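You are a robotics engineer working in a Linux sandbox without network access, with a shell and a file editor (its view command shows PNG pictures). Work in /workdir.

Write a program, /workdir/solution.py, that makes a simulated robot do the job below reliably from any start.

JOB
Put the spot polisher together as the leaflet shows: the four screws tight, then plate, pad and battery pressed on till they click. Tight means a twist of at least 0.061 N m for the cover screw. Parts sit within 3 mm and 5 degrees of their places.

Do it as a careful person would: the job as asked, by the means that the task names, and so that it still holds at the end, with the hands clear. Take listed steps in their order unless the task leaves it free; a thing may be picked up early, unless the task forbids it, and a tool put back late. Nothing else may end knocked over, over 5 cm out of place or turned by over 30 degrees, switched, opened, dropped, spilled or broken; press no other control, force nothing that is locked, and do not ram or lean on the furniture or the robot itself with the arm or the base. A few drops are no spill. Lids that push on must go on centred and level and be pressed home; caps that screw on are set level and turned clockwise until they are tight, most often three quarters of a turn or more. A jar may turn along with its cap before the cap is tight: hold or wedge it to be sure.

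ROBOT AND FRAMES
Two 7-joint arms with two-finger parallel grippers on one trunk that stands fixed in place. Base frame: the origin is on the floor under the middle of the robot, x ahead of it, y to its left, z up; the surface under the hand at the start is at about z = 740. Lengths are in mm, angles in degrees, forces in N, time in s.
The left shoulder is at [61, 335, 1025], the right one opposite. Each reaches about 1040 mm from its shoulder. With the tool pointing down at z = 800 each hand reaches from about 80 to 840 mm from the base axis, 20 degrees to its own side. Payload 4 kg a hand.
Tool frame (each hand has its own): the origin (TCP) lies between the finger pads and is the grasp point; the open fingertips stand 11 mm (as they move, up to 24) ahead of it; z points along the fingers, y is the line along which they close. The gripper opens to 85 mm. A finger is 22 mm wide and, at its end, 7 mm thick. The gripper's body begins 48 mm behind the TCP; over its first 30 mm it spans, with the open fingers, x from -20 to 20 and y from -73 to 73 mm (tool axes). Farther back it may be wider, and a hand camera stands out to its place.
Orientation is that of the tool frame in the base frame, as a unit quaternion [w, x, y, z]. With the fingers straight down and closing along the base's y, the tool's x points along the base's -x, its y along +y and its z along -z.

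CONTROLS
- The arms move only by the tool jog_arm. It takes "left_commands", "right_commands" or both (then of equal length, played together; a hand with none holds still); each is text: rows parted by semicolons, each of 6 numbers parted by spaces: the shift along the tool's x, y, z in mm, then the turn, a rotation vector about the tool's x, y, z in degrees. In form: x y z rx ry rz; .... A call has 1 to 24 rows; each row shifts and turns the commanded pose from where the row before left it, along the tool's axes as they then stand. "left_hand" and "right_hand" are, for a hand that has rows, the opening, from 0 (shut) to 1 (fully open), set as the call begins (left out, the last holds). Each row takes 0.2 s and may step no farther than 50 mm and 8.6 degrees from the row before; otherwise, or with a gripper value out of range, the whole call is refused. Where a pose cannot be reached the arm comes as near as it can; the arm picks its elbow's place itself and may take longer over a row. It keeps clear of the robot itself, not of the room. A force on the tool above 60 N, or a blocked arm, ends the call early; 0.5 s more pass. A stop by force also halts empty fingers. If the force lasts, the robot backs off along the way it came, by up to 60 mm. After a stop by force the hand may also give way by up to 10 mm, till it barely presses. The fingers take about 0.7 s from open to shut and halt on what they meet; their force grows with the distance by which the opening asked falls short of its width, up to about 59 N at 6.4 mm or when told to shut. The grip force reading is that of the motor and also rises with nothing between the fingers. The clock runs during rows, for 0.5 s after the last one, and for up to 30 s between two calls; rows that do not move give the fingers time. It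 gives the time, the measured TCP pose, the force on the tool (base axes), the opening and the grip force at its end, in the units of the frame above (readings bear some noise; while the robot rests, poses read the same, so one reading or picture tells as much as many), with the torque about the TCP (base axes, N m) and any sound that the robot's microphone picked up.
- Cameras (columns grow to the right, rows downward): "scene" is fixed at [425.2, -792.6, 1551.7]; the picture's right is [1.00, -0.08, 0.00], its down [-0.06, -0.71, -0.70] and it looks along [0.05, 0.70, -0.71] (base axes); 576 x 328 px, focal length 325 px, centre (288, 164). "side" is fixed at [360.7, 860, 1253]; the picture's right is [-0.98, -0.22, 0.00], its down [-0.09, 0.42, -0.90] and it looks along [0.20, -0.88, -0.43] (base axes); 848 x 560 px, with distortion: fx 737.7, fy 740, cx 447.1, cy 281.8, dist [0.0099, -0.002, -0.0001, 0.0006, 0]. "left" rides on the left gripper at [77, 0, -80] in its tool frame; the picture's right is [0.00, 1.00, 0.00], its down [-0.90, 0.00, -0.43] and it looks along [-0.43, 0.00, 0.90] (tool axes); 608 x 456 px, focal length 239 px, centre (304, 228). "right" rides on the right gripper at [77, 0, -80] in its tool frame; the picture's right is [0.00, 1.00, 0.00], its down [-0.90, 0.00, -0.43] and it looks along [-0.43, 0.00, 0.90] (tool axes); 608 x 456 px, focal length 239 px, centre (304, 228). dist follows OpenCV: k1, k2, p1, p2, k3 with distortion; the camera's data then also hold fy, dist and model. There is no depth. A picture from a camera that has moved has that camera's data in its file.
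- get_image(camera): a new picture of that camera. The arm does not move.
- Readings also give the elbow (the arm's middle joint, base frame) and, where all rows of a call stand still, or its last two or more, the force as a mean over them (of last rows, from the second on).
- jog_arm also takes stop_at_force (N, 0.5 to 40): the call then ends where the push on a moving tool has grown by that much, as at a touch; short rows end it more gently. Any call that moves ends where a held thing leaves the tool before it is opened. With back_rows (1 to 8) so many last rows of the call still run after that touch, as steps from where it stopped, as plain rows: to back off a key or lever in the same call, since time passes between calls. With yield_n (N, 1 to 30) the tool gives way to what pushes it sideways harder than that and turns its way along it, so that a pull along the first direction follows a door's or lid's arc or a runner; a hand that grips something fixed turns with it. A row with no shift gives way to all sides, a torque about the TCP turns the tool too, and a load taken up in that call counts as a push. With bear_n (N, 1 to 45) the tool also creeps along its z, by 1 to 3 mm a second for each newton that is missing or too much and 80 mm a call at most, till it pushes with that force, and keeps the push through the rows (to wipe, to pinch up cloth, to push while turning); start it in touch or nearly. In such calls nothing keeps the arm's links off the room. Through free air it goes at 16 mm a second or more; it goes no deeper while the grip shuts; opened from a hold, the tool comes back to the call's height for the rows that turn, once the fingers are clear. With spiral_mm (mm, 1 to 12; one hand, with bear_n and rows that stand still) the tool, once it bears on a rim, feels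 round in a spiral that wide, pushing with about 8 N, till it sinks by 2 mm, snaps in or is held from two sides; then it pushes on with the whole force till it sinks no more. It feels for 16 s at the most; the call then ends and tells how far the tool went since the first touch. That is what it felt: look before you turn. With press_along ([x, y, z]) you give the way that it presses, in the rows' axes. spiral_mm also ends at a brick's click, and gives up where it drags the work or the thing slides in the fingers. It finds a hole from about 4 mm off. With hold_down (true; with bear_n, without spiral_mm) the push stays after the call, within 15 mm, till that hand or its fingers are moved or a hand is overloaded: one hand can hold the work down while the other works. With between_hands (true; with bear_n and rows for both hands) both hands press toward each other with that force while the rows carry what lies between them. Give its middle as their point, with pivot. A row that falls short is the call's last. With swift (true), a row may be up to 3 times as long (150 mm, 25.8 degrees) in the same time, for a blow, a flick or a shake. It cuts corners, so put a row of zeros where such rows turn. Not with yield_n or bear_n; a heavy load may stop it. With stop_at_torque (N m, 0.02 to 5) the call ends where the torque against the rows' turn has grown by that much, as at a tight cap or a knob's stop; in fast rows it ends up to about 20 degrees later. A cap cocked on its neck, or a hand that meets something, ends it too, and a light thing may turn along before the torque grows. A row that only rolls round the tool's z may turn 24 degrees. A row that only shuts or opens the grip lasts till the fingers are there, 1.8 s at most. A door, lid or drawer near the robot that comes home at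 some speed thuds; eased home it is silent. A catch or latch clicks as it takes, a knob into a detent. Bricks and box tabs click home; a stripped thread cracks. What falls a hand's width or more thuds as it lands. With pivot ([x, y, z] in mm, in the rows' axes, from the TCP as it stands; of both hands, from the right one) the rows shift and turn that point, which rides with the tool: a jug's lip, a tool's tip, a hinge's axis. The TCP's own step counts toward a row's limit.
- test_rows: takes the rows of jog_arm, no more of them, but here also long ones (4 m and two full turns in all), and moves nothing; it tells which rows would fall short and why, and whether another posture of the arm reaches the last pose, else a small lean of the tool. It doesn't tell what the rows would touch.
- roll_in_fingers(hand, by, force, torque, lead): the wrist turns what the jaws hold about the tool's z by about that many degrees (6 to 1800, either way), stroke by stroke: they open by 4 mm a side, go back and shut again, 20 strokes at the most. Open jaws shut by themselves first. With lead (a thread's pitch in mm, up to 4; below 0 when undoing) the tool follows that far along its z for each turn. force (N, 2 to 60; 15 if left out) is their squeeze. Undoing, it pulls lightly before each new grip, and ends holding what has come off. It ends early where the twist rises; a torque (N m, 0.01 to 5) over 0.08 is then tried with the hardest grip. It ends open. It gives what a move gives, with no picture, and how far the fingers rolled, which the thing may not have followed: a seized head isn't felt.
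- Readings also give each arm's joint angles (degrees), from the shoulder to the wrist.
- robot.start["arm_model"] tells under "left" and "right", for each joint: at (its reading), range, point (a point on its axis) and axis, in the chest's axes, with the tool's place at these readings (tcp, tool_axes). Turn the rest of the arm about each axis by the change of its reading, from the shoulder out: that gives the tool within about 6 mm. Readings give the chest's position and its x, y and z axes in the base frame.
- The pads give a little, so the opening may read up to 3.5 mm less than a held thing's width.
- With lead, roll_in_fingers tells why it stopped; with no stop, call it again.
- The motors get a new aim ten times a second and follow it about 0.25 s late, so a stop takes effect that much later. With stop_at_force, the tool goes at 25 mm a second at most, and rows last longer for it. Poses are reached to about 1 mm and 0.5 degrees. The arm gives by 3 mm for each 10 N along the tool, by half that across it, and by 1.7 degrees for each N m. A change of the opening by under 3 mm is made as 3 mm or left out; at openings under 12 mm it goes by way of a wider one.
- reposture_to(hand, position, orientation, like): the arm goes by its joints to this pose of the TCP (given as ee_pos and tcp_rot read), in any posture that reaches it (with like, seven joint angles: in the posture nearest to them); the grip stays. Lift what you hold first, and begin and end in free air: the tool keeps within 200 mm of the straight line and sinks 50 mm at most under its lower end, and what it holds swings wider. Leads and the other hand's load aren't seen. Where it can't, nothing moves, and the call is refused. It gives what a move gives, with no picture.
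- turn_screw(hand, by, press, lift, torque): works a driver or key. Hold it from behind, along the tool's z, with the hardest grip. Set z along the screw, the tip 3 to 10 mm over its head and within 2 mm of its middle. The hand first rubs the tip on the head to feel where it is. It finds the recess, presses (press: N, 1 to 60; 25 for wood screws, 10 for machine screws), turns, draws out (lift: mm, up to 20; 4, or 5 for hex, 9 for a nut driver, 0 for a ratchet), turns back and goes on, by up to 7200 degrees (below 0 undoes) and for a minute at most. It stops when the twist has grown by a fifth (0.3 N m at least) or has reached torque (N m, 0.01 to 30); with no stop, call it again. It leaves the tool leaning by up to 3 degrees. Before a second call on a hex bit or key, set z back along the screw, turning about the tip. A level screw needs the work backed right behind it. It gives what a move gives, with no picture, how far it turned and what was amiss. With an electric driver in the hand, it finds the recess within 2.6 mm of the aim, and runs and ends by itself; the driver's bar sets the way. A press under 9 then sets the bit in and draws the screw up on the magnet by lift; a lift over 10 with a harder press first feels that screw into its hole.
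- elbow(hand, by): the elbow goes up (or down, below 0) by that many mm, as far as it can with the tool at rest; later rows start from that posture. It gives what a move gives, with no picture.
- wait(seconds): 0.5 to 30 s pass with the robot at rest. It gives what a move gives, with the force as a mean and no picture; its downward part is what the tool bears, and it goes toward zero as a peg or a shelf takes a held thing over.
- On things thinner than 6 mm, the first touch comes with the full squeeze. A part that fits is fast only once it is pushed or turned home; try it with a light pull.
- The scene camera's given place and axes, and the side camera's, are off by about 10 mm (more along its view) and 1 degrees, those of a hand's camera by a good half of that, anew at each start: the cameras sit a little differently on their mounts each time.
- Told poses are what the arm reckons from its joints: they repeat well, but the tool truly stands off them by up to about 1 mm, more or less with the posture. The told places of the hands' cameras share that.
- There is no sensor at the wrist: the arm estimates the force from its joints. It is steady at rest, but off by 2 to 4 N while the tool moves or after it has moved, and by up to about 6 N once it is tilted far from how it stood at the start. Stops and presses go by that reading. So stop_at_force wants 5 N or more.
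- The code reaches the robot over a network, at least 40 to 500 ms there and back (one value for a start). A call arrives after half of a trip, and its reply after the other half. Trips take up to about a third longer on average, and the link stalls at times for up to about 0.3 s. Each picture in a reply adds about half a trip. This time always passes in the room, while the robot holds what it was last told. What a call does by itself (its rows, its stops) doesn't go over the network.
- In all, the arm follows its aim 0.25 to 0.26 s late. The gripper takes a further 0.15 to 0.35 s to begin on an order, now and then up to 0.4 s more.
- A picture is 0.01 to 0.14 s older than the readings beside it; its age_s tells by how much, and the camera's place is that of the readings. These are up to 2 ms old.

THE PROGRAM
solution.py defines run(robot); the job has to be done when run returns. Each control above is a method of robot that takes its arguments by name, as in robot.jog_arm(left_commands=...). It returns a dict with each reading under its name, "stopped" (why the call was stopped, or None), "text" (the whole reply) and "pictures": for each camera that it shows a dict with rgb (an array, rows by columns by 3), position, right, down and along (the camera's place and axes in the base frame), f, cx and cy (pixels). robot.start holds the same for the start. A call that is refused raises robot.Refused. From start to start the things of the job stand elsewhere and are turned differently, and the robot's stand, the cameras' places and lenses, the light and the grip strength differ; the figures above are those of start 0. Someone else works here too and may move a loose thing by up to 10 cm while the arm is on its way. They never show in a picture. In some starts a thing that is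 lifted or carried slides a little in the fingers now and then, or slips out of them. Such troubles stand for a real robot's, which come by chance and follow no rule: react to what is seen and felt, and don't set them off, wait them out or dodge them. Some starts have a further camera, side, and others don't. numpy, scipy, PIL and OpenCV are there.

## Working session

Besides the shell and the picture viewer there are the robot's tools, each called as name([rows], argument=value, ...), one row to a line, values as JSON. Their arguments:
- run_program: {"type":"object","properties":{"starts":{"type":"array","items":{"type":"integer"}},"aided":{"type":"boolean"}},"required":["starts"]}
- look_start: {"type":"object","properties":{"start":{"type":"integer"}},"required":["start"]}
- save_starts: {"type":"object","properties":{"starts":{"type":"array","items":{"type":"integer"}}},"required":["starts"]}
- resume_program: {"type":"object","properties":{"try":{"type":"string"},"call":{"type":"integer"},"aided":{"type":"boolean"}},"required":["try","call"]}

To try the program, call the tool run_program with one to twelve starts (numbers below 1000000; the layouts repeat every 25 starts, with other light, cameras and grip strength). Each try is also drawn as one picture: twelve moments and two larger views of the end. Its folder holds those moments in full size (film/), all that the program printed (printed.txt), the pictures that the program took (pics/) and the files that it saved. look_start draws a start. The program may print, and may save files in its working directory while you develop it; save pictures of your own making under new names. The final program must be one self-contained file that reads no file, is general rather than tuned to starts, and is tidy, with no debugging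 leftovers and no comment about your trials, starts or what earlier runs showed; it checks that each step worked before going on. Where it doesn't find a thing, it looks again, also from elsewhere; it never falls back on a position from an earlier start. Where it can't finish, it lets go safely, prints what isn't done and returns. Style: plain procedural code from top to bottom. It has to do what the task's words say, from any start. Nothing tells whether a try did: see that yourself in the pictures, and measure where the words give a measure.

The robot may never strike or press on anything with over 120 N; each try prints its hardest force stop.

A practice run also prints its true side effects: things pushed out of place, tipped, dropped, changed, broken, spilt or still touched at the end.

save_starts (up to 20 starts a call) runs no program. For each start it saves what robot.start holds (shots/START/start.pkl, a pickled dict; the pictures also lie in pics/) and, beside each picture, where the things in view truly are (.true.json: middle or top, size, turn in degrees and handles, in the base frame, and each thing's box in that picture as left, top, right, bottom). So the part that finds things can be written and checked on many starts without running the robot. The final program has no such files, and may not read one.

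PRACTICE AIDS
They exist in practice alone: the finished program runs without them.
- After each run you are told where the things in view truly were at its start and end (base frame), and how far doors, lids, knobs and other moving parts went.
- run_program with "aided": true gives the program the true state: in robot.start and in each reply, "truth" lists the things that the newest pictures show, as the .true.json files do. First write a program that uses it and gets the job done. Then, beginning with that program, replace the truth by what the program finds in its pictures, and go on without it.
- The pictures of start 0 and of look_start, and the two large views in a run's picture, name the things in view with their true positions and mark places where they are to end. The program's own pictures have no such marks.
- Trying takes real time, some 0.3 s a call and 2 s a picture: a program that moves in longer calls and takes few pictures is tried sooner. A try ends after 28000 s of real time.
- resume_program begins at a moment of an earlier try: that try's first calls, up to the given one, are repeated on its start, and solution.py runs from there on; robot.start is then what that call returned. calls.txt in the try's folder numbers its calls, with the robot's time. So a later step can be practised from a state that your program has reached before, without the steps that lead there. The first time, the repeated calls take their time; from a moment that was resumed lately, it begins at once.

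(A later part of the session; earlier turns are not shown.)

run_program(starts=[0,1,4,5,6,7,9,14,17,18,20,22], aided=true)

```text
start 0: the program ran to its end; ended at 67 s after 62 calls; force stops 0; side effects: none; picture: runs/008_start0/film.png
truly, at the start (base frame, mm): small red bearing middle [677.0, 361.0, 746.0], turned 56.0 degrees; spindle gear middle [771.0, -422.0, 780.0], turned 119.0 degrees; gear cover middle [452.0, 208.0, 751.0], turned -75.0 degrees; large blue bearing middle [682.0, -32.0, 747.0], turned -23.0 degrees; spindle spacer middle [615.0, 224.0, 744.0], turned -126.0 degrees; brass counterweight middle [399.0, -50.0, 746.0], turned 177.0 degrees; head shroud middle [711.0, 80.0, 761.0], turned -39.0 degrees; cover screw middle [670.0, -163.0, 743.0], turned 38.0 degrees; cover screw middle [664.0, -353.0, 743.0], turned 148.0 degrees; cover screw middle [429.0, -454.0, 743.0], turned -5.0 degrees; cover screw middle [492.0, -171.0, 743.0], turned -153.0 degrees; backing plate middle [770.0, -176.0, 755.0], turned 65.0 degrees; spot pad middle [768.0, -44.0, 751.0], turned 78.0 degrees; slim battery pack middle [495.0, -310.0, 769.0], turned 105.0 degrees; tee hex key middle [605.0, -395.0, 797.0], turned -90.0 degrees
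truly, at the end (base frame, mm): small red bearing middle [677.0, 361.0, 746.0], turned 56.0 degrees; spindle gear middle [771.0, -422.0, 780.0], turned 119.0 degrees; gear cover middle [452.0, 208.0, 751.0], turned -75.0 degrees; large blue bearing middle [682.0, -32.0, 747.0], turned -23.0 degrees; spindle spacer middle [615.0, 224.0, 744.0], turned -126.0 degrees; brass counterweight middle [399.0, -50.0, 746.0], turned 177.0 degrees; head shroud middle [711.0, 80.0, 761.0], turned -39.0 degrees; cover screw middle [670.0, -163.0, 743.0], turned 38.0 degrees; cover screw middle [664.0, -353.0, 743.0], turned 148.0 degrees; cover screw middle [429.0, -454.0, 743.0], turned -5.0 degrees; cover screw middle [492.0, -171.0, 743.0], turned -153.0 degrees; backing plate middle [770.0, -176.0, 755.0], turned 65.0 degrees; spot pad middle [768.0, -44.0, 751.0], turned 78.0 degrees; slim battery pack middle [495.0, -310.0, 769.0], turned 105.0 degrees; tee hex key middle [605.0, -395.0, 797.0], turned -90.0 degrees; polisher leaflet middle [951.0, 19.0, 873.0], turned -88.0 degrees

start 1: the program ran to its end; ended at 45 s after 29 calls; force stops 0; side effects: none; picture: runs/008_start1/film.png
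truly, at the start (base frame, mm): small red bearing middle [717.0, 317.0, 746.0], turned 36.0 degrees; spindle gear middle [509.0, -341.0, 780.0], turned 142.0 degrees; gear cover middle [685.0, 204.0, 751.0], turned 32.0 degrees; large blue bearing middle [559.0, 210.0, 747.0], turned 30.0 degrees; spindle spacer middle [759.0, 70.0, 744.0], turned 55.0 degrees; brass counterweight middle [532.0, 350.0, 746.0], turned -146.0 degrees; head shroud middle [617.0, 337.0, 761.0], turned 40.0 degrees; cover screw middle [461.0, -109.0, 743.0], turned -138.0 degrees; cover screw middle [492.0, -8.0, 743.0], turned 149.0 degrees; cover screw middle [679.0, -384.0, 743.0], turned -94.0 degrees; cover screw middle [505.0, -103.0, 743.0], turned -144.0 degrees; backing plate middle [472.0, 92.0, 755.0], turned -112.0 degrees; spot pad middle [737.0, -60.0, 751.0], turned 104.0 degrees; slim battery pack middle [783.0, -291.0, 770.0], turned -15.0 degrees; tee hex key middle [605.0, -345.0, 797.0], turned -90.0 degrees
truly, at the end (base frame, mm): small red bearing middle [717.0, 317.0, 746.0], turned 36.0 degrees; spindle gear middle [509.0, -341.0, 780.0], turned 142.0 degrees; gear cover middle [685.0, 204.0, 751.0], turned 32.0 degrees; large blue bearing middle [559.0, 210.0, 747.0], turned 30.0 degrees; spindle spacer middle [759.0, 70.0, 744.0], turned 55.0 degrees; brass counterweight middle [532.0, 350.0, 746.0], turned -146.0 degrees; head shroud middle [617.0, 337.0, 761.0], turned 40.0 degrees; cover screw middle [461.0, -109.0, 743.0], turned -138.0 degrees; cover screw middle [492.0, -8.0, 743.0], turned 149.0 degrees; cover screw middle [679.0, -384.0, 743.0], turned -94.0 degrees; cover screw middle [505.0, -103.0, 743.0], turned -144.0 degrees; backing plate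 middle [472.0, 92.0, 755.0], turned -112.0 degrees; spot pad middle [737.0, -60.0, 751.0], turned 104.0 degrees; slim battery pack middle [783.0, -291.0, 770.0], turned -15.0 degrees; tee hex key middle [605.0, -345.0, 797.0], turned -90.0 degrees; polisher leaflet middle [945.0, -22.0, 873.0], turned -90.0 degrees

start 4: the program ran to its end; ended at 46 s after 29 calls; force stops 0; side effects: none; picture: runs/008_start4/film.png
truly, at the start (base frame, mm): small red bearing middle [458.0, -87.0, 746.0], turned -18.0 degrees; spindle gear middle [739.0, -192.0, 776.0], turned -7.0 degrees; gear cover middle [378.0, 184.0, 751.0], turned 4.0 degrees; large blue bearing middle [470.0, 94.0, 747.0], turned -138.0 degrees; spindle spacer middle [670.0, 277.0, 744.0], turned -140.0 degrees; brass counterweight middle [748.0, -134.0, 746.0], turned -136.0 degrees; head shroud middle [749.0, 165.0, 761.0], turned 152.0 degrees; cover screw middle [639.0, -307.0, 743.0], turned 0.0 degrees; cover screw middle [453.0, -31.0, 743.0], turned 163.0 degrees; cover screw middle [811.0, -149.0, 743.0], turned -65.0 degrees; cover screw middle [778.0, -349.0, 743.0], turned 28.0 degrees; backing plate middle [623.0, -246.0, 755.0], turned 132.0 degrees; spot pad middle [675.0, 23.0, 751.0], turned 30.0 degrees; slim battery pack middle [368.0, -296.0, 769.0], turned -29.0 degrees; tee hex key middle [605.0, -395.0, 797.0], turned -90.0 degrees
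truly, at the end (base frame, mm): small red bearing middle [458.0, -87.0, 746.0], turned -18.0 degrees; spindle gear middle [739.0, -192.0, 776.0], turned -7.0 degrees; gear cover middle [378.0, 184.0, 751.0], turned 4.0 degrees; large blue bearing middle [470.0, 94.0, 747.0], turned -138.0 degrees; spindle spacer middle [670.0, 277.0, 744.0], turned -140.0 degrees; brass counterweight middle [748.0, -134.0, 746.0], turned -136.0 degrees; head shroud middle [749.0, 165.0, 761.0], turned 152.0 degrees; cover screw middle [639.0, -307.0, 743.0], turned 0.0 degrees; cover screw middle [453.0, -31.0, 743.0], turned 163.0 degrees; cover screw middle [811.0, -149.0, 743.0], turned -65.0 degrees; cover screw middle [778.0, -349.0, 743.0], turned 28.0 degrees; backing plate middle [623.0, -246.0, 755.0], turned 132.0 degrees; spot pad middle [675.0, 23.0, 751.0], turned 30.0 degrees; slim battery pack middle [368.0, -296.0, 769.0], turned -29.0 degrees; tee hex key middle [605.0, -395.0, 797.0], turned -90.0 degrees; polisher leaflet middle [949.0, -51.0, 873.0], turned -90.0 degrees

start 5: the program ran to its end; ended at 62 s after 32 calls; force stops 0; side effects: none; picture: runs/008_start5/film.png
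truly, at the start (base frame, mm): small red bearing middle [522.0, 374.0, 746.0], turned 161.0 degrees; spindle gear middle [453.0, -355.0, 755.0], turned -72.0 degrees; gear cover middle [534.0, 220.0, 751.0], turned 18.0 degrees; large blue bearing middle [690.0, -42.0, 747.0], turned 18.0 degrees; spindle spacer middle [771.0, -38.0, 744.0], turned -20.0 degrees; brass counterweight middle [432.0, 0.0, 746.0], turned 9.0 degrees; head shroud middle [718.0, 138.0, 761.0], turned -141.0 degrees; cover screw middle [387.0, -184.0, 743.0], turned 155.0 degrees; cover screw middle [799.0, -304.0, 743.0], turned -51.0 degrees; cover screw middle [712.0, -288.0, 754.0], turned 125.0 degrees; cover screw middle [411.0, -66.0, 743.0], turned -104.0 degrees; backing plate middle [642.0, -257.0, 755.0], turned 130.0 degrees; spot pad middle [709.0, 325.0, 751.0], turned -5.0 degrees; slim battery pack middle [756.0, -408.0, 769.0], turned -151.0 degrees; tee hex key middle [605.0, -345.0, 797.0], turned -90.0 degrees
truly, at the end (base frame, mm): small red bearing middle [522.0, 374.0, 746.0], turned 161.0 degrees; spindle gear middle [453.0, -355.0, 755.0], turned -72.0 degrees; gear cover middle [534.0, 220.0, 751.0], turned 18.0 degrees; large blue bearing middle [690.0, -42.0, 747.0], turned 18.0 degrees; spindle spacer middle [771.0, -38.0, 744.0], turned -20.0 degrees; brass counterweight middle [432.0, 0.0, 746.0], turned 9.0 degrees; head shroud middle [718.0, 138.0, 761.0], turned -141.0 degrees; cover screw middle [387.0, -184.0, 743.0], turned 155.0 degrees; cover screw middle [799.0, -304.0, 743.0], turned -51.0 degrees; cover screw middle [712.0, -288.0, 754.0], turned 125.0 degrees; cover screw middle [411.0, -66.0, 743.0], turned -104.0 degrees; backing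 plate middle [642.0, -257.0, 755.0], turned 130.0 degrees; spot pad middle [709.0, 325.0, 751.0], turned -5.0 degrees; slim battery pack middle [756.0, -408.0, 769.0], turned -151.0 degrees; tee hex key middle [605.0, -345.0, 797.0], turned -90.0 degrees; polisher leaflet middle [939.0, 51.0, 873.0], turned -91.0 degrees

start 6: the program ran to its end; ended at 38 s after 20 calls; force stops 0; side effects: none; picture: runs/008_start6/film.png
truly, at the start (base frame, mm): small red bearing middle [470.0, 331.0, 746.0], turned -142.0 degrees; spindle gear middle [799.0, -333.0, 780.0], turned -105.0 degrees; gear cover middle [807.0, 315.0, 751.0], turned 34.0 degrees; large blue bearing middle [523.0, 102.0, 747.0], turned -84.0 degrees; spindle spacer middle [819.0, 8.0, 744.0], turned -173.0 degrees; brass counterweight middle [504.0, 179.0, 746.0], turned -48.0 degrees; head shroud middle [372.0, 178.0, 761.0], turned 112.0 degrees; cover screw middle [531.0, -307.0, 743.0], turned -107.0 degrees; cover screw middle [499.0, -304.0, 743.0], turned 103.0 degrees; cover screw middle [477.0, -391.0, 743.0], turned 164.0 degrees; cover screw middle [778.0, 24.0, 743.0], turned 8.0 degrees; backing plate middle [466.0, -2.0, 755.0], turned 86.0 degrees; spot pad middle [718.0, 207.0, 751.0], turned -138.0 degrees; slim battery pack middle [822.0, -75.0, 769.0], turned -4.0 degrees; tee hex key middle [655.0, -295.0, 797.0], turned -90.0 degrees
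truly, at the end (base frame, mm): small red bearing middle [470.0, 331.0, 746.0], turned -142.0 degrees; spindle gear middle [799.0, -333.0, 780.0], turned -105.0 degrees; gear cover middle [807.0, 315.0, 751.0], turned 34.0 degrees; large blue bearing middle [523.0, 102.0, 747.0], turned -84.0 degrees; spindle spacer middle [819.0, 8.0, 744.0], turned -173.0 degrees; brass counterweight middle [504.0, 179.0, 746.0], turned -48.0 degrees; head shroud middle [372.0, 178.0, 761.0], turned 112.0 degrees; cover screw middle [531.0, -307.0, 743.0], turned -107.0 degrees; cover screw middle [499.0, -304.0, 743.0], turned 103.0 degrees; cover screw middle [477.0, -391.0, 743.0], turned 164.0 degrees; cover screw middle [778.0, 24.0, 743.0], turned 8.0 degrees; backing plate middle [466.0, -2.0, 755.0], turned 86.0 degrees; spot pad middle [718.0, 207.0, 751.0], turned -138.0 degrees; slim battery pack middle [822.0, -75.0, 769.0], turned -4.0 degrees; tee hex key middle [655.0, -295.0, 797.0], turned -90.0 degrees

start 7: the program ran to its end; ended at 54 s after 29 calls; force stops 0; side effects: none; picture: runs/008_start7/film.png
truly, at the start (base frame, mm): small red bearing middle [683.0, -44.0, 746.0], turned 158.0 degrees; spindle gear middle [657.0, 70.0, 776.0], turned 60.0 degrees; gear cover middle [698.0, 233.0, 751.0], turned 171.0 degrees; large blue bearing middle [786.0, 91.0, 747.0], turned 95.0 degrees; spindle spacer middle [602.0, 235.0, 744.0], turned -4.0 degrees; brass counterweight middle [499.0, 342.0, 746.0], turned 118.0 degrees; head shroud middle [365.0, 118.0, 761.0], turned 73.0 degrees; cover screw middle [429.0, 10.0, 743.0], turned -169.0 degrees; cover screw middle [768.0, -319.0, 743.0], turned -10.0 degrees; cover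 screw middle [454.0, -284.0, 743.0], turned 0.0 degrees; cover screw middle [605.0, -362.0, 743.0], turned -119.0 degrees; backing plate middle [770.0, -34.0, 755.0], turned -153.0 degrees; spot pad middle [534.0, 257.0, 751.0], turned -21.0 degrees; slim battery pack middle [494.0, -196.0, 769.0], turned -25.0 degrees; tee hex key middle [605.0, -295.0, 797.0], turned -90.0 degrees
truly, at the end (base frame, mm): small red bearing middle [683.0, -44.0, 746.0], turned 158.0 degrees; spindle gear middle [657.0, 70.0, 776.0], turned 60.0 degrees; gear cover middle [698.0, 233.0, 751.0], turned 171.0 degrees; large blue bearing middle [786.0, 91.0, 747.0], turned 95.0 degrees; spindle spacer middle [602.0, 235.0, 744.0], turned -4.0 degrees; brass counterweight middle [499.0, 342.0, 746.0], turned 118.0 degrees; head shroud middle [365.0, 118.0, 761.0], turned 73.0 degrees; cover screw middle [429.0, 10.0, 743.0], turned -169.0 degrees; cover screw middle [768.0, -319.0, 743.0], turned -10.0 degrees; cover screw middle [454.0, -284.0, 743.0], turned 0.0 degrees; cover screw middle [605.0, -362.0, 743.0], turned -119.0 degrees; backing plate middle [770.0, -34.0, 755.0], turned -153.0 degrees; spot pad middle [534.0, 257.0, 751.0], turned -21.0 degrees; slim battery pack middle [494.0, -196.0, 769.0], turned -25.0 degrees; polisher leaflet middle [951.0, 31.0, 873.0], turned -90.0 degrees; tee hex key middle [605.0, -295.0, 797.0], turned -90.0 degrees

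start 9: the program ran to its end; ended at 50 s after 28 calls; force stops 0; side effects: none; picture: runs/008_start9/film.png
truly, at the start (base frame, mm): small red bearing middle [663.0, 353.0, 746.0], turned -107.0 degrees; spindle gear middle [501.0, -171.0, 780.0], turned -27.0 degrees; gear cover middle [690.0, 424.0, 751.0], turned 7.0 degrees; large blue bearing middle [759.0, 275.0, 747.0], turned -16.0 degrees; spindle spacer middle [528.0, 102.0, 744.0], turned -113.0 degrees; brass counterweight middle [760.0, 148.0, 746.0], turned 136.0 degrees; head shroud middle [501.0, 247.0, 761.0], turned 95.0 degrees; cover screw middle [605.0, -335.0, 743.0], turned 18.0 degrees; cover screw middle [809.0, -74.0, 743.0], turned 4.0 degrees; cover screw middle [777.0, -305.0, 743.0], turned 84.0 degrees; backing plate middle [903.0, 369.0, 755.0], turned -16.0 degrees; spot pad middle [481.0, -19.0, 751.0], turned 147.0 degrees; slim battery pack middle [830.0, -194.0, 771.0], turned 162.0 degrees; tee hex key middle [655.0, -245.0, 797.0], turned -90.0 degrees
truly, at the end (base frame, mm): small red bearing middle [663.0, 353.0, 746.0], turned -107.0 degrees; spindle gear middle [501.0, -171.0, 780.0], turned -27.0 degrees; gear cover middle [690.0, 424.0, 751.0], turned 7.0 degrees; large blue bearing middle [759.0, 275.0, 747.0], turned -16.0 degrees; spindle spacer middle [528.0, 102.0, 744.0], turned -113.0 degrees; brass counterweight middle [760.0, 148.0, 746.0], turned 136.0 degrees; head shroud middle [501.0, 247.0, 761.0], turned 95.0 degrees; cover screw middle [605.0, -335.0, 743.0], turned 18.0 degrees; cover screw middle [743.0, -252.0, 743.0], turned -130.0 degrees; cover screw middle [809.0, -74.0, 743.0], turned 4.0 degrees; cover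 screw middle [777.0, -305.0, 743.0], turned 84.0 degrees; backing plate middle [903.0, 369.0, 755.0], turned -16.0 degrees; spot pad middle [481.0, -19.0, 751.0], turned 147.0 degrees; slim battery pack middle [830.0, -194.0, 771.0], turned 162.0 degrees; tee hex key middle [655.0, -245.0, 797.0], turned -90.0 degrees; polisher leaflet middle [972.0, 106.0, 873.0], turned -90.0 degrees

start 14: the program ran to its end; ended at 45 s after 29 calls; force stops 0; side effects: none; picture: runs/008_start14/film.png
truly, at the start (base frame, mm): small red bearing middle [565.0, 254.0, 746.0], turned -135.0 degrees; spindle gear middle [655.0, -459.0, 780.0], turned 1.0 degrees; gear cover middle [635.0, 241.0, 751.0], turned 4.0 degrees; large blue bearing middle [589.0, 174.0, 747.0], turned -123.0 degrees; spindle spacer middle [510.0, 186.0, 744.0], turned -154.0 degrees; brass counterweight middle [431.0, 178.0, 746.0], turned 10.0 degrees; head shroud middle [769.0, 251.0, 761.0], turned 72.0 degrees; cover screw middle [463.0, -251.0, 743.0], turned 165.0 degrees; cover screw middle [424.0, -425.0, 743.0], turned -96.0 degrees; cover screw middle [657.0, -262.0, 743.0], turned 78.0 degrees; cover screw middle [427.0, -268.0, 743.0], turned -123.0 degrees; backing plate middle [433.0, -170.0, 755.0], turned -111.0 degrees; spot pad middle [677.0, -52.0, 751.0], turned 178.0 degrees; slim battery pack middle [736.0, -444.0, 770.0], turned -93.0 degrees; tee hex key middle [605.0, -395.0, 797.0], turned -90.0 degrees
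truly, at the end (base frame, mm): small red bearing middle [565.0, 254.0, 746.0], turned -135.0 degrees; spindle gear middle [655.0, -459.0, 780.0], turned 1.0 degrees; gear cover middle [635.0, 241.0, 751.0], turned 4.0 degrees; large blue bearing middle [589.0, 174.0, 747.0], turned -123.0 degrees; spindle spacer middle [510.0, 186.0, 744.0], turned -154.0 degrees; brass counterweight middle [431.0, 178.0, 746.0], turned 10.0 degrees; head shroud middle [769.0, 251.0, 761.0], turned 72.0 degrees; cover screw middle [463.0, -251.0, 743.0], turned 165.0 degrees; cover screw middle [424.0, -425.0, 743.0], turned -96.0 degrees; cover screw middle [657.0, -262.0, 743.0], turned 78.0 degrees; cover screw middle [427.0, -268.0, 743.0], turned -123.0 degrees; backing plate middle [433.0, -170.0, 755.0], turned -111.0 degrees; spot pad middle [677.0, -52.0, 751.0], turned 178.0 degrees; slim battery pack middle [736.0, -444.0, 770.0], turned -93.0 degrees; tee hex key middle [605.0, -395.0, 797.0], turned -90.0 degrees; polisher leaflet middle [887.0, -97.0, 873.0], turned -79.0 degrees

start 17: the program ran to its end; ended at 36 s after 20 calls; force stops 0; side effects: none; picture: runs/008_start17/film.png
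truly, at the start (base frame, mm): small red bearing middle [450.0, 175.0, 746.0], turned -123.0 degrees; spindle gear middle [860.0, -106.0, 754.0], turned 106.0 degrees; gear cover middle [743.0, 415.0, 751.0], turned 54.0 degrees; large blue bearing middle [464.0, 128.0, 747.0], turned 19.0 degrees; spindle spacer middle [704.0, 296.0, 744.0], turned -123.0 degrees; brass counterweight middle [832.0, 214.0, 746.0], turned 96.0 degrees; head shroud middle [528.0, 63.0, 761.0], turned -101.0 degrees; cover screw middle [866.0, -3.0, 743.0], turned 16.0 degrees; cover screw middle [587.0, -340.0, 743.0], turned -60.0 degrees; cover screw middle [884.0, -173.0, 743.0], turned -109.0 degrees; backing plate middle [769.0, -5.0, 755.0], turned -15.0 degrees; spot pad middle [460.0, -201.0, 751.0], turned 64.0 degrees; slim battery pack middle [447.0, -11.0, 769.0], turned 80.0 degrees; tee hex key middle [655.0, -245.0, 797.0], turned -90.0 degrees
truly, at the end (base frame, mm): small red bearing middle [450.0, 175.0, 746.0], turned -123.0 degrees; spindle gear middle [860.0, -106.0, 754.0], turned 106.0 degrees; gear cover middle [743.0, 415.0, 751.0], turned 54.0 degrees; large blue bearing middle [464.0, 128.0, 747.0], turned 19.0 degrees; spindle spacer middle [704.0, 296.0, 744.0], turned -123.0 degrees; brass counterweight middle [832.0, 214.0, 746.0], turned 96.0 degrees; head shroud middle [528.0, 63.0, 761.0], turned -101.0 degrees; cover screw middle [866.0, -3.0, 743.0], turned 16.0 degrees; cover screw middle [671.0, -343.0, 743.0], turned -135.0 degrees; cover screw middle [587.0, -340.0, 743.0], turned -60.0 degrees; cover screw middle [884.0, -173.0, 743.0], turned -109.0 degrees; backing plate middle [769.0, -5.0, 755.0], turned -15.0 degrees; spot pad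 middle [460.0, -201.0, 751.0], turned 64.0 degrees; slim battery pack middle [447.0, -11.0, 769.0], turned 80.0 degrees; tee hex key middle [655.0, -245.0, 797.0], turned -90.0 degrees

start 18: the program ran to its end; ended at 49 s after 29 calls; force stops 0; side effects: none; picture: runs/008_start18/film.png
truly, at the start (base frame, mm): small red bearing middle [771.0, 197.0, 746.0], turned -176.0 degrees; spindle gear middle [711.0, -75.0, 780.0], turned 105.0 degrees; gear cover middle [767.0, 123.0, 751.0], turned 15.0 degrees; large blue bearing middle [530.0, 435.0, 747.0], turned -31.0 degrees; spindle spacer middle [638.0, 312.0, 744.0], turned 39.0 degrees; brass counterweight middle [616.0, 207.0, 746.0], turned -47.0 degrees; head shroud middle [497.0, 115.0, 761.0], turned -167.0 degrees; cover screw middle [442.0, -216.0, 743.0], turned -175.0 degrees; cover screw middle [520.0, -236.0, 743.0], turned 99.0 degrees; cover screw middle [519.0, -162.0, 743.0], turned -157.0 degrees; cover screw middle [756.0, -141.0, 743.0], turned 141.0 degrees; backing plate middle [506.0, -96.0, 755.0], turned 139.0 degrees; spot pad middle [855.0, -307.0, 751.0], turned -17.0 degrees; slim battery pack middle [701.0, -322.0, 769.0], turned 90.0 degrees; tee hex key middle [655.0, -345.0, 797.0], turned -90.0 degrees
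truly, at the end (base frame, mm): small red bearing middle [771.0, 197.0, 746.0], turned -176.0 degrees; spindle gear middle [711.0, -75.0, 780.0], turned 105.0 degrees; gear cover middle [767.0, 123.0, 751.0], turned 15.0 degrees; large blue bearing middle [530.0, 435.0, 747.0], turned -31.0 degrees; spindle spacer middle [638.0, 312.0, 744.0], turned 39.0 degrees; brass counterweight middle [616.0, 207.0, 746.0], turned -47.0 degrees; head shroud middle [497.0, 115.0, 761.0], turned -167.0 degrees; cover screw middle [442.0, -216.0, 743.0], turned -175.0 degrees; cover screw middle [520.0, -236.0, 743.0], turned 99.0 degrees; cover screw middle [519.0, -162.0, 743.0], turned -157.0 degrees; cover screw middle [756.0, -141.0, 743.0], turned 141.0 degrees; backing plate middle [506.0, -96.0, 755.0], turned 139.0 degrees; spot pad middle [855.0, -307.0, 751.0], turned -17.0 degrees; slim battery pack middle [701.0, -322.0, 769.0], turned 90.0 degrees; tee hex key middle [655.0, -346.0, 797.0], turned -91.0 degrees

start 20: the program ran to its end; ended at 30 s after 18 calls; force stops 0; side effects: none; picture: runs/008_start20/film.png
truly, at the start (base frame, mm): small red bearing middle [615.0, 278.0, 746.0], turned -152.0 degrees; spindle gear middle [445.0, 2.0, 780.0], turned -113.0 degrees; gear cover middle [382.0, 410.0, 751.0], turned 159.0 degrees; large blue bearing middle [575.0, 448.0, 747.0], turned 109.0 degrees; spindle spacer middle [652.0, 410.0, 744.0], turned -28.0 degrees; brass counterweight middle [697.0, 152.0, 746.0], turned -4.0 degrees; head shroud middle [843.0, 449.0, 761.0], turned -125.0 degrees; cover screw middle [685.0, 7.0, 743.0], turned -50.0 degrees; cover screw middle [515.0, -138.0, 743.0], turned -82.0 degrees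; cover screw middle [732.0, 58.0, 743.0], turned -69.0 degrees; cover screw middle [495.0, -385.0, 743.0], turned -172.0 degrees; backing plate middle [798.0, 40.0, 755.0], turned 19.0 degrees; spot pad middle [467.0, 191.0, 751.0], turned -81.0 degrees; slim battery pack middle [786.0, -88.0, 769.0], turned 174.0 degrees; tee hex key middle [605.0, -245.0, 797.0], turned -90.0 degrees
truly, at the end (base frame, mm): small red bearing middle [615.0, 278.0, 746.0], turned -152.0 degrees; spindle gear middle [445.0, 2.0, 780.0], turned -113.0 degrees; gear cover middle [382.0, 410.0, 751.0], turned 159.0 degrees; large blue bearing middle [575.0, 448.0, 747.0], turned 109.0 degrees; spindle spacer middle [652.0, 410.0, 744.0], turned -28.0 degrees; brass counterweight middle [697.0, 152.0, 746.0], turned -4.0 degrees; head shroud middle [843.0, 449.0, 761.0], turned -125.0 degrees; cover screw middle [685.0, 7.0, 743.0], turned -50.0 degrees; cover screw middle [515.0, -138.0, 743.0], turned -82.0 degrees; cover screw middle [732.0, 58.0, 743.0], turned -69.0 degrees; cover screw middle [495.0, -385.0, 743.0], turned -172.0 degrees; backing plate middle [798.0, 40.0, 755.0], turned 19.0 degrees; spot pad middle [467.0, 191.0, 751.0], turned -81.0 degrees; slim battery pack middle [786.0, -88.0, 769.0], turned 174.0 degrees; tee hex key middle [605.0, -245.0, 797.0], turned -90.0 degrees

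start 22: the program ran to its end; ended at 51 s after 32 calls; force stops 0; side effects: none; picture: runs/008_start22/film.png
truly, at the start (base frame, mm): small red bearing middle [759.0, 133.0, 746.0], turned 58.0 degrees; spindle gear middle [796.0, 12.0, 780.0], turned -54.0 degrees; gear cover middle [676.0, 131.0, 751.0], turned -160.0 degrees; large blue bearing middle [476.0, 16.0, 747.0], turned -90.0 degrees; spindle spacer middle [805.0, -202.0, 744.0], turned 175.0 degrees; brass counterweight middle [529.0, 204.0, 746.0], turned 64.0 degrees; head shroud middle [599.0, 296.0, 761.0], turned 54.0 degrees; cover screw middle [737.0, -14.0, 743.0], turned -2.0 degrees; cover screw middle [810.0, -272.0, 743.0], turned 18.0 degrees; cover screw middle [706.0, -341.0, 754.0], turned -151.0 degrees; cover screw middle [760.0, -185.0, 743.0], turned 17.0 degrees; backing plate middle [695.0, -82.0, 755.0], turned 149.0 degrees; spot pad middle [456.0, -139.0, 751.0], turned -8.0 degrees; slim battery pack middle [580.0, -495.0, 769.0], turned -78.0 degrees; tee hex key middle [605.0, -395.0, 797.0], turned -90.0 degrees
truly, at the end (base frame, mm): small red bearing middle [759.0, 133.0, 746.0], turned 58.0 degrees; spindle gear middle [796.0, 12.0, 780.0], turned -54.0 degrees; gear cover middle [676.0, 131.0, 751.0], turned -160.0 degrees; large blue bearing middle [476.0, 16.0, 747.0], turned -90.0 degrees; spindle spacer middle [805.0, -202.0, 744.0], turned 175.0 degrees; brass counterweight middle [529.0, 204.0, 746.0], turned 64.0 degrees; head shroud middle [599.0, 296.0, 761.0], turned 54.0 degrees; cover screw middle [737.0, -14.0, 743.0], turned -2.0 degrees; cover screw middle [810.0, -272.0, 743.0], turned 18.0 degrees; cover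 screw middle [706.0, -341.0, 754.0], turned -151.0 degrees; cover screw middle [760.0, -185.0, 743.0], turned 17.0 degrees; backing plate middle [695.0, -82.0, 755.0], turned 149.0 degrees; spot pad middle [456.0, -139.0, 751.0], turned -8.0 degrees; slim battery pack middle [580.0, -495.0, 769.0], turned -78.0 degrees; tee hex key middle [605.0, -395.0, 797.0], turned -90.0 degrees; polisher leaflet middle [950.0, 15.0, 873.0], turned -93.0 degrees
```

```bash
cd /workdir; ls -la --time-style=full-iso runs/008*/printed.txt runs/008*/solution.py | awk '{print $7,$9}' | cut -c1-8,19- | paste - -; cat runs/008_start20/log.txt; grep -h False runs/008*/log.txt
```

```text
06:38:23 runs/008_start0/printed.txt	06:38:23 runs/008_start0/solution.py
06:37:16 runs/008_start1/printed.txt	06:37:15 runs/008_start1/solution.py
06:37:17 runs/008_start14/printed.txt	06:37:16 runs/008_start14/solution.py
06:37:19 runs/008_start17/printed.txt	06:37:19 runs/008_start17/solution.py
06:38:24 runs/008_start18/printed.txt	06:38:23 runs/008_start18/solution.py
06:37:50 runs/008_start20/printed.txt	06:37:50 runs/008_start20/solution.py
06:38:29 runs/008_start22/printed.txt	06:38:29 runs/008_start22/solution.py
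06:37:52 runs/008_start4/printed.txt	06:37:52 runs/008_start4/solution.py
06:38:27 runs/008_start5/printed.txt	06:38:26 runs/008_start5/solution.py
06:37:54 runs/008_start6/printed.txt	06:37:53 runs/008_start6/solution.py
06:37:16 runs/008_start7/printed.txt	06:37:16 runs/008_start7/solution.py
06:37:55 runs/008_start9/printed.txt	06:37:54 runs/008_start9/solution.py
right [ 400. -420. 1000.] True [450.   0.  65.   6.] [-0.1, 8.8, 17.1, 106.1, -2.7, 65.5, -2.1] 
left [490. 330. 970.] True [499.   0.  64.  -1.] [-2.0, 20.9, -2.5, 95.6, 1.0, 63.7, -0.6] 
left [670. 330. 970.] True [548.   0.  44.  -1.] [-1.2, 30.2, -1.8, 84.6, 1.5, 43.7, -0.9] 
left [670.  50. 970.] True [601.  17.  50. -39.] [33.8, 38.1, 6.6, 71.7, 10.7, 49.1, -34.8] 
left [490.  60. 970.] True [568.   0.  70.  27.] [22.7, 31.3, -15.4, 79.8, 8.5, 70.0, 21.2] 
left [ 380.  500. 1000.] True [459.   0.  66.   8.] [-17.5, 10.4, 13.0, 104.2, -2.7, 65.9, 11.5] 
right [490. -60. 970.] True [572.   0.  70. -27.] [27.5, 30.9, -7.5, 79.1, 4.2, 70.4, 24.4] 
right [670. -50. 970.] True [603.  16.  50.  39.] [36.8, 38.3, 12.8, 71.4, 4.6, 49.0, -30.7] 
right [ 670. -330.  970.] True [545.   1.  43.   1.] [2.8, 29.7, 4.5, 85.2, -3.5, 43.1, 2.7] 
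right [ 490. -330.  970.] True [500.   0.  64.   0.] [2.8, 20.5, 4.4, 95.5, -2.0, 63.9, 2.2] 
right [ 659. -322.  860.] False [457.   8.  11.   9.] [0.7, 34.7, -0.2, 104.5, 5.5, 10.6, -5.9] 
```

```bash
cd /workdir && ls && ls src dev runs && cat src/10_head.py src/20_arm.py
```

```text
dev
pics
runs
shots
solution.py
src
start0
tmp
dev:
an.py
base.py
build.py
exp_survey.py
meas.py

runs:
002_start1
004_start0
005_start0
006_start0
006_start15
006_start5
006_start6
007_start25
008_start0
008_start1
008_start14
008_start17
008_start18
008_start20
008_start22
008_start4
008_start5
008_start6
008_start7
008_start9

src:
10_head.py
20_arm.py
"""Assembles the spot polisher. Lengths are in mm, angles in degrees, poses are 4 x 4 matrices."""
import itertools

import cv2
import numpy as np
from scipy.spatial.transform import Rotation

HANDS = ("left", "right")
SIDE = {"left": 1, "right": -1}
UP = np.array([0.0, 0.0, 1.0])
DOWN = np.diag([-1.0, 1.0, -1.0, 1.0])
S = {}


class Trouble(Exception):
    """A step did not work out."""


# ---------------------------------------------------------------- poses

def shift(x=0.0, y=0.0, z=0.0):
    T = np.eye(4)
    T[:3, 3] = x, y, z
    return T


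def turn(x=0.0, y=0.0, z=0.0):
    T = np.eye(4)
    T[:3, :3] = cv2.Rodrigues(np.radians([x, y, z], dtype=float))[0]
    return T


def nudge(step):
    return shift(*step[:3]) @ turn(*step[3:])


def inv(T):
    out = np.eye(4)
    out[:3, :3] = T[:3, :3].T
    out[:3, 3] = -T[:3, :3].T @ T[:3, 3]
    return out


def carry(T, points):
    return np.asarray(points, float) @ T[:3, :3].T + T[:3, 3]


def rotvec(T):
    return Rotation.from_matrix(T[:3, :3]).as_rotvec(degrees=True)


def norm(v):
    return np.sqrt(np.sum(np.square(v), axis=-1))


def unit(v):
    return v / (norm(v)[..., None] + 1e-9)


def wrap(angle, period=360.0):
    return (angle + period / 2) % period - period / 2


def heading(v):
    return np.degrees(np.arctan2(v[1], v[0]))


def angle_between(a, b):
    return np.degrees(np.arccos(np.clip(unit(a) @ unit(b), -1, 1)))


def swing(a, b):
    """The shortest turn that takes direction a to direction b."""
    return turn(*(unit(np.cross(a, b)) * angle_between(a, b)))


def apart(A, B):
    return norm(A[:3, 3] - B[:3, 3]), norm(rotvec(inv(A) @ B))


def tool_pose(place, yaw, lean=0.0):
    """Fingers down, camera on the side that yaw names, fingers leaning toward that side by lean."""
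    return shift(*place) @ turn(z=yaw) @ turn(y=-lean) @ turn(z=180) @ DOWN


# ---------------------------------------------------------------- arms

def posture(hand, T):
    """Shoulder-to-wrist distance, forearm roll, wrist bend and hand roll with the elbow up."""
    z = T[:3, 2]
    span = T[:3, 3] - 309.5 * z - S["shoulder"][hand]
    reach = norm(span)
    along = min((reach ** 2 + 420.8 ** 2 - 314.3 ** 2) / (2 * reach), 420.0)
    hinge = unit(np.cross(UP, span))
    elbow = (along * span + np.sqrt(420.8 ** 2 - along ** 2) * np.cross(span, hinge)) / reach
    forearm = unit(span - elbow)
    bend_axis = unit(np.cross(forearm, z))
    roll = heading([bend_axis @ -T[:3, 1], bend_axis @ -T[:3, 0]])
    return reach, angle_between(hinge, bend_axis), angle_between(forearm, z), roll


def strain(hand, T):
    """How awkward a pose is for an arm; infinite where it is out of reach."""
    reach, forearm_roll, bend, roll = posture(hand, T)
    wrist = T[:3, 3] - 309.5 * T[:3, 2]
    if not (330 < reach < 724 and forearm_roll < 100 and 22 < bend < 111 and abs(roll) < 150 and wrist[0] > 230):
        return np.inf
    return (roll / 150) ** 4 + (forearm_roll / 100) ** 2 + max(0, reach - 680) / 60


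def call(name, **args):
    reply = getattr(S["robot"], name)(**args)
    S["reading"].update({k: v for k, v in reply.items() if k.startswith(HANDS)})
    return reply


def where(hand):
    w, x, y, z = S["reading"][hand + "_tcp_rot"]
    T = shift(*S["reading"][hand + "_ee_pos"])
    T[:3, :3] = Rotation.from_quat([x, y, z, w]).as_matrix()
    return T


def opening(hand):
    return S["reading"][hand + "_grip_width"]


def jog(hand, poses, width=None, **options):
    """Plays the poses as rows. Gives the last reply; it is marked as stopped if the arm fell short."""
    for first in range(0, len(poses), 24):
        rows = []
        for T in poses[first:first + 24]:
            step = inv(S["aim"][hand]) @ T
            rows.append(" ".join("%.3f" % v for v in (*step[:3, 3], *rotvec(step))))
            S["aim"][hand] = T
        args = dict(options, **{hand + "_commands": "; ".join(rows)})
        if width is not None and first == 0:
            args[hand + "_hand"] = float(np.clip(width / 85, 0, 1))
        reply = call("jog_arm", **args)
        off, twist = apart(where(hand), S["aim"][hand])
        if reply["stopped"] or off > 2.5 or twist > 1.2 or "bear_n" in options:
            S["aim"][hand] = where(hand)
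        if reply["stopped"] or ((off > 6 or twist > 4) and "bear_n" not in options):
            return dict(reply, stopped=reply["stopped"] or "fell short")
    return reply


def between(A, B, stride=45.0, extra=0.0):
    """Poses along the straight way from A to B; extra adds whole turns about the vertical."""
    leans = [rotvec(swing(-UP, T[:3, 2])) for T in (A, B)]
    yaws = [heading((turn(*-lean) @ T)[:3, 0]) for lean, T in zip(leans, (A, B))]
    spin = wrap(yaws[1] - yaws[0]) + extra
    count = int(max(norm(B[:3, 3] - A[:3, 3]) / stride, np.hypot(norm(leans[1] - leans[0]), spin) / 7.5)) + 1
    return [turn(*(leans[0] + t * (leans[1] - leans[0]))) @ turn(z=yaws[0] + t * spin + 180) @ DOWN
            + shift(*(A[:3, 3] + t * (B[:3, 3] - A[:3, 3]))) - np.eye(4)
            for t in np.arange(1, count + 1) / count]


def way(hand, A, B, stride=45.0, roll=None):
    """The way from A to B on which the hand does not roll past its stop."""
    poses = between(A, B, stride)
    rolls = np.unwrap([posture(hand, A)[3] if roll is None else roll] + [posture(hand, T)[3] for T in poses], period=360)
    over = 360 * round((rolls[-1] - posture(hand, B)[3]) / 360)
    return between(A, B, stride, over) if over else poses


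def hand_roll(hand):
    return SIDE[hand] * S["reading"][hand + "_joint angles"][6]


def move(hand, targets, stride=45.0, width=None, **options):
    """Goes through the targets on straight ways; tells whether it arrived."""
    poses, last, roll = [], S["aim"][hand], hand_roll(hand)
    for T in targets:
        poses += way(hand, last, T, stride, roll)
        last, roll = T, None
    return not jog(hand, poses, width, **options)["stopped"]
```

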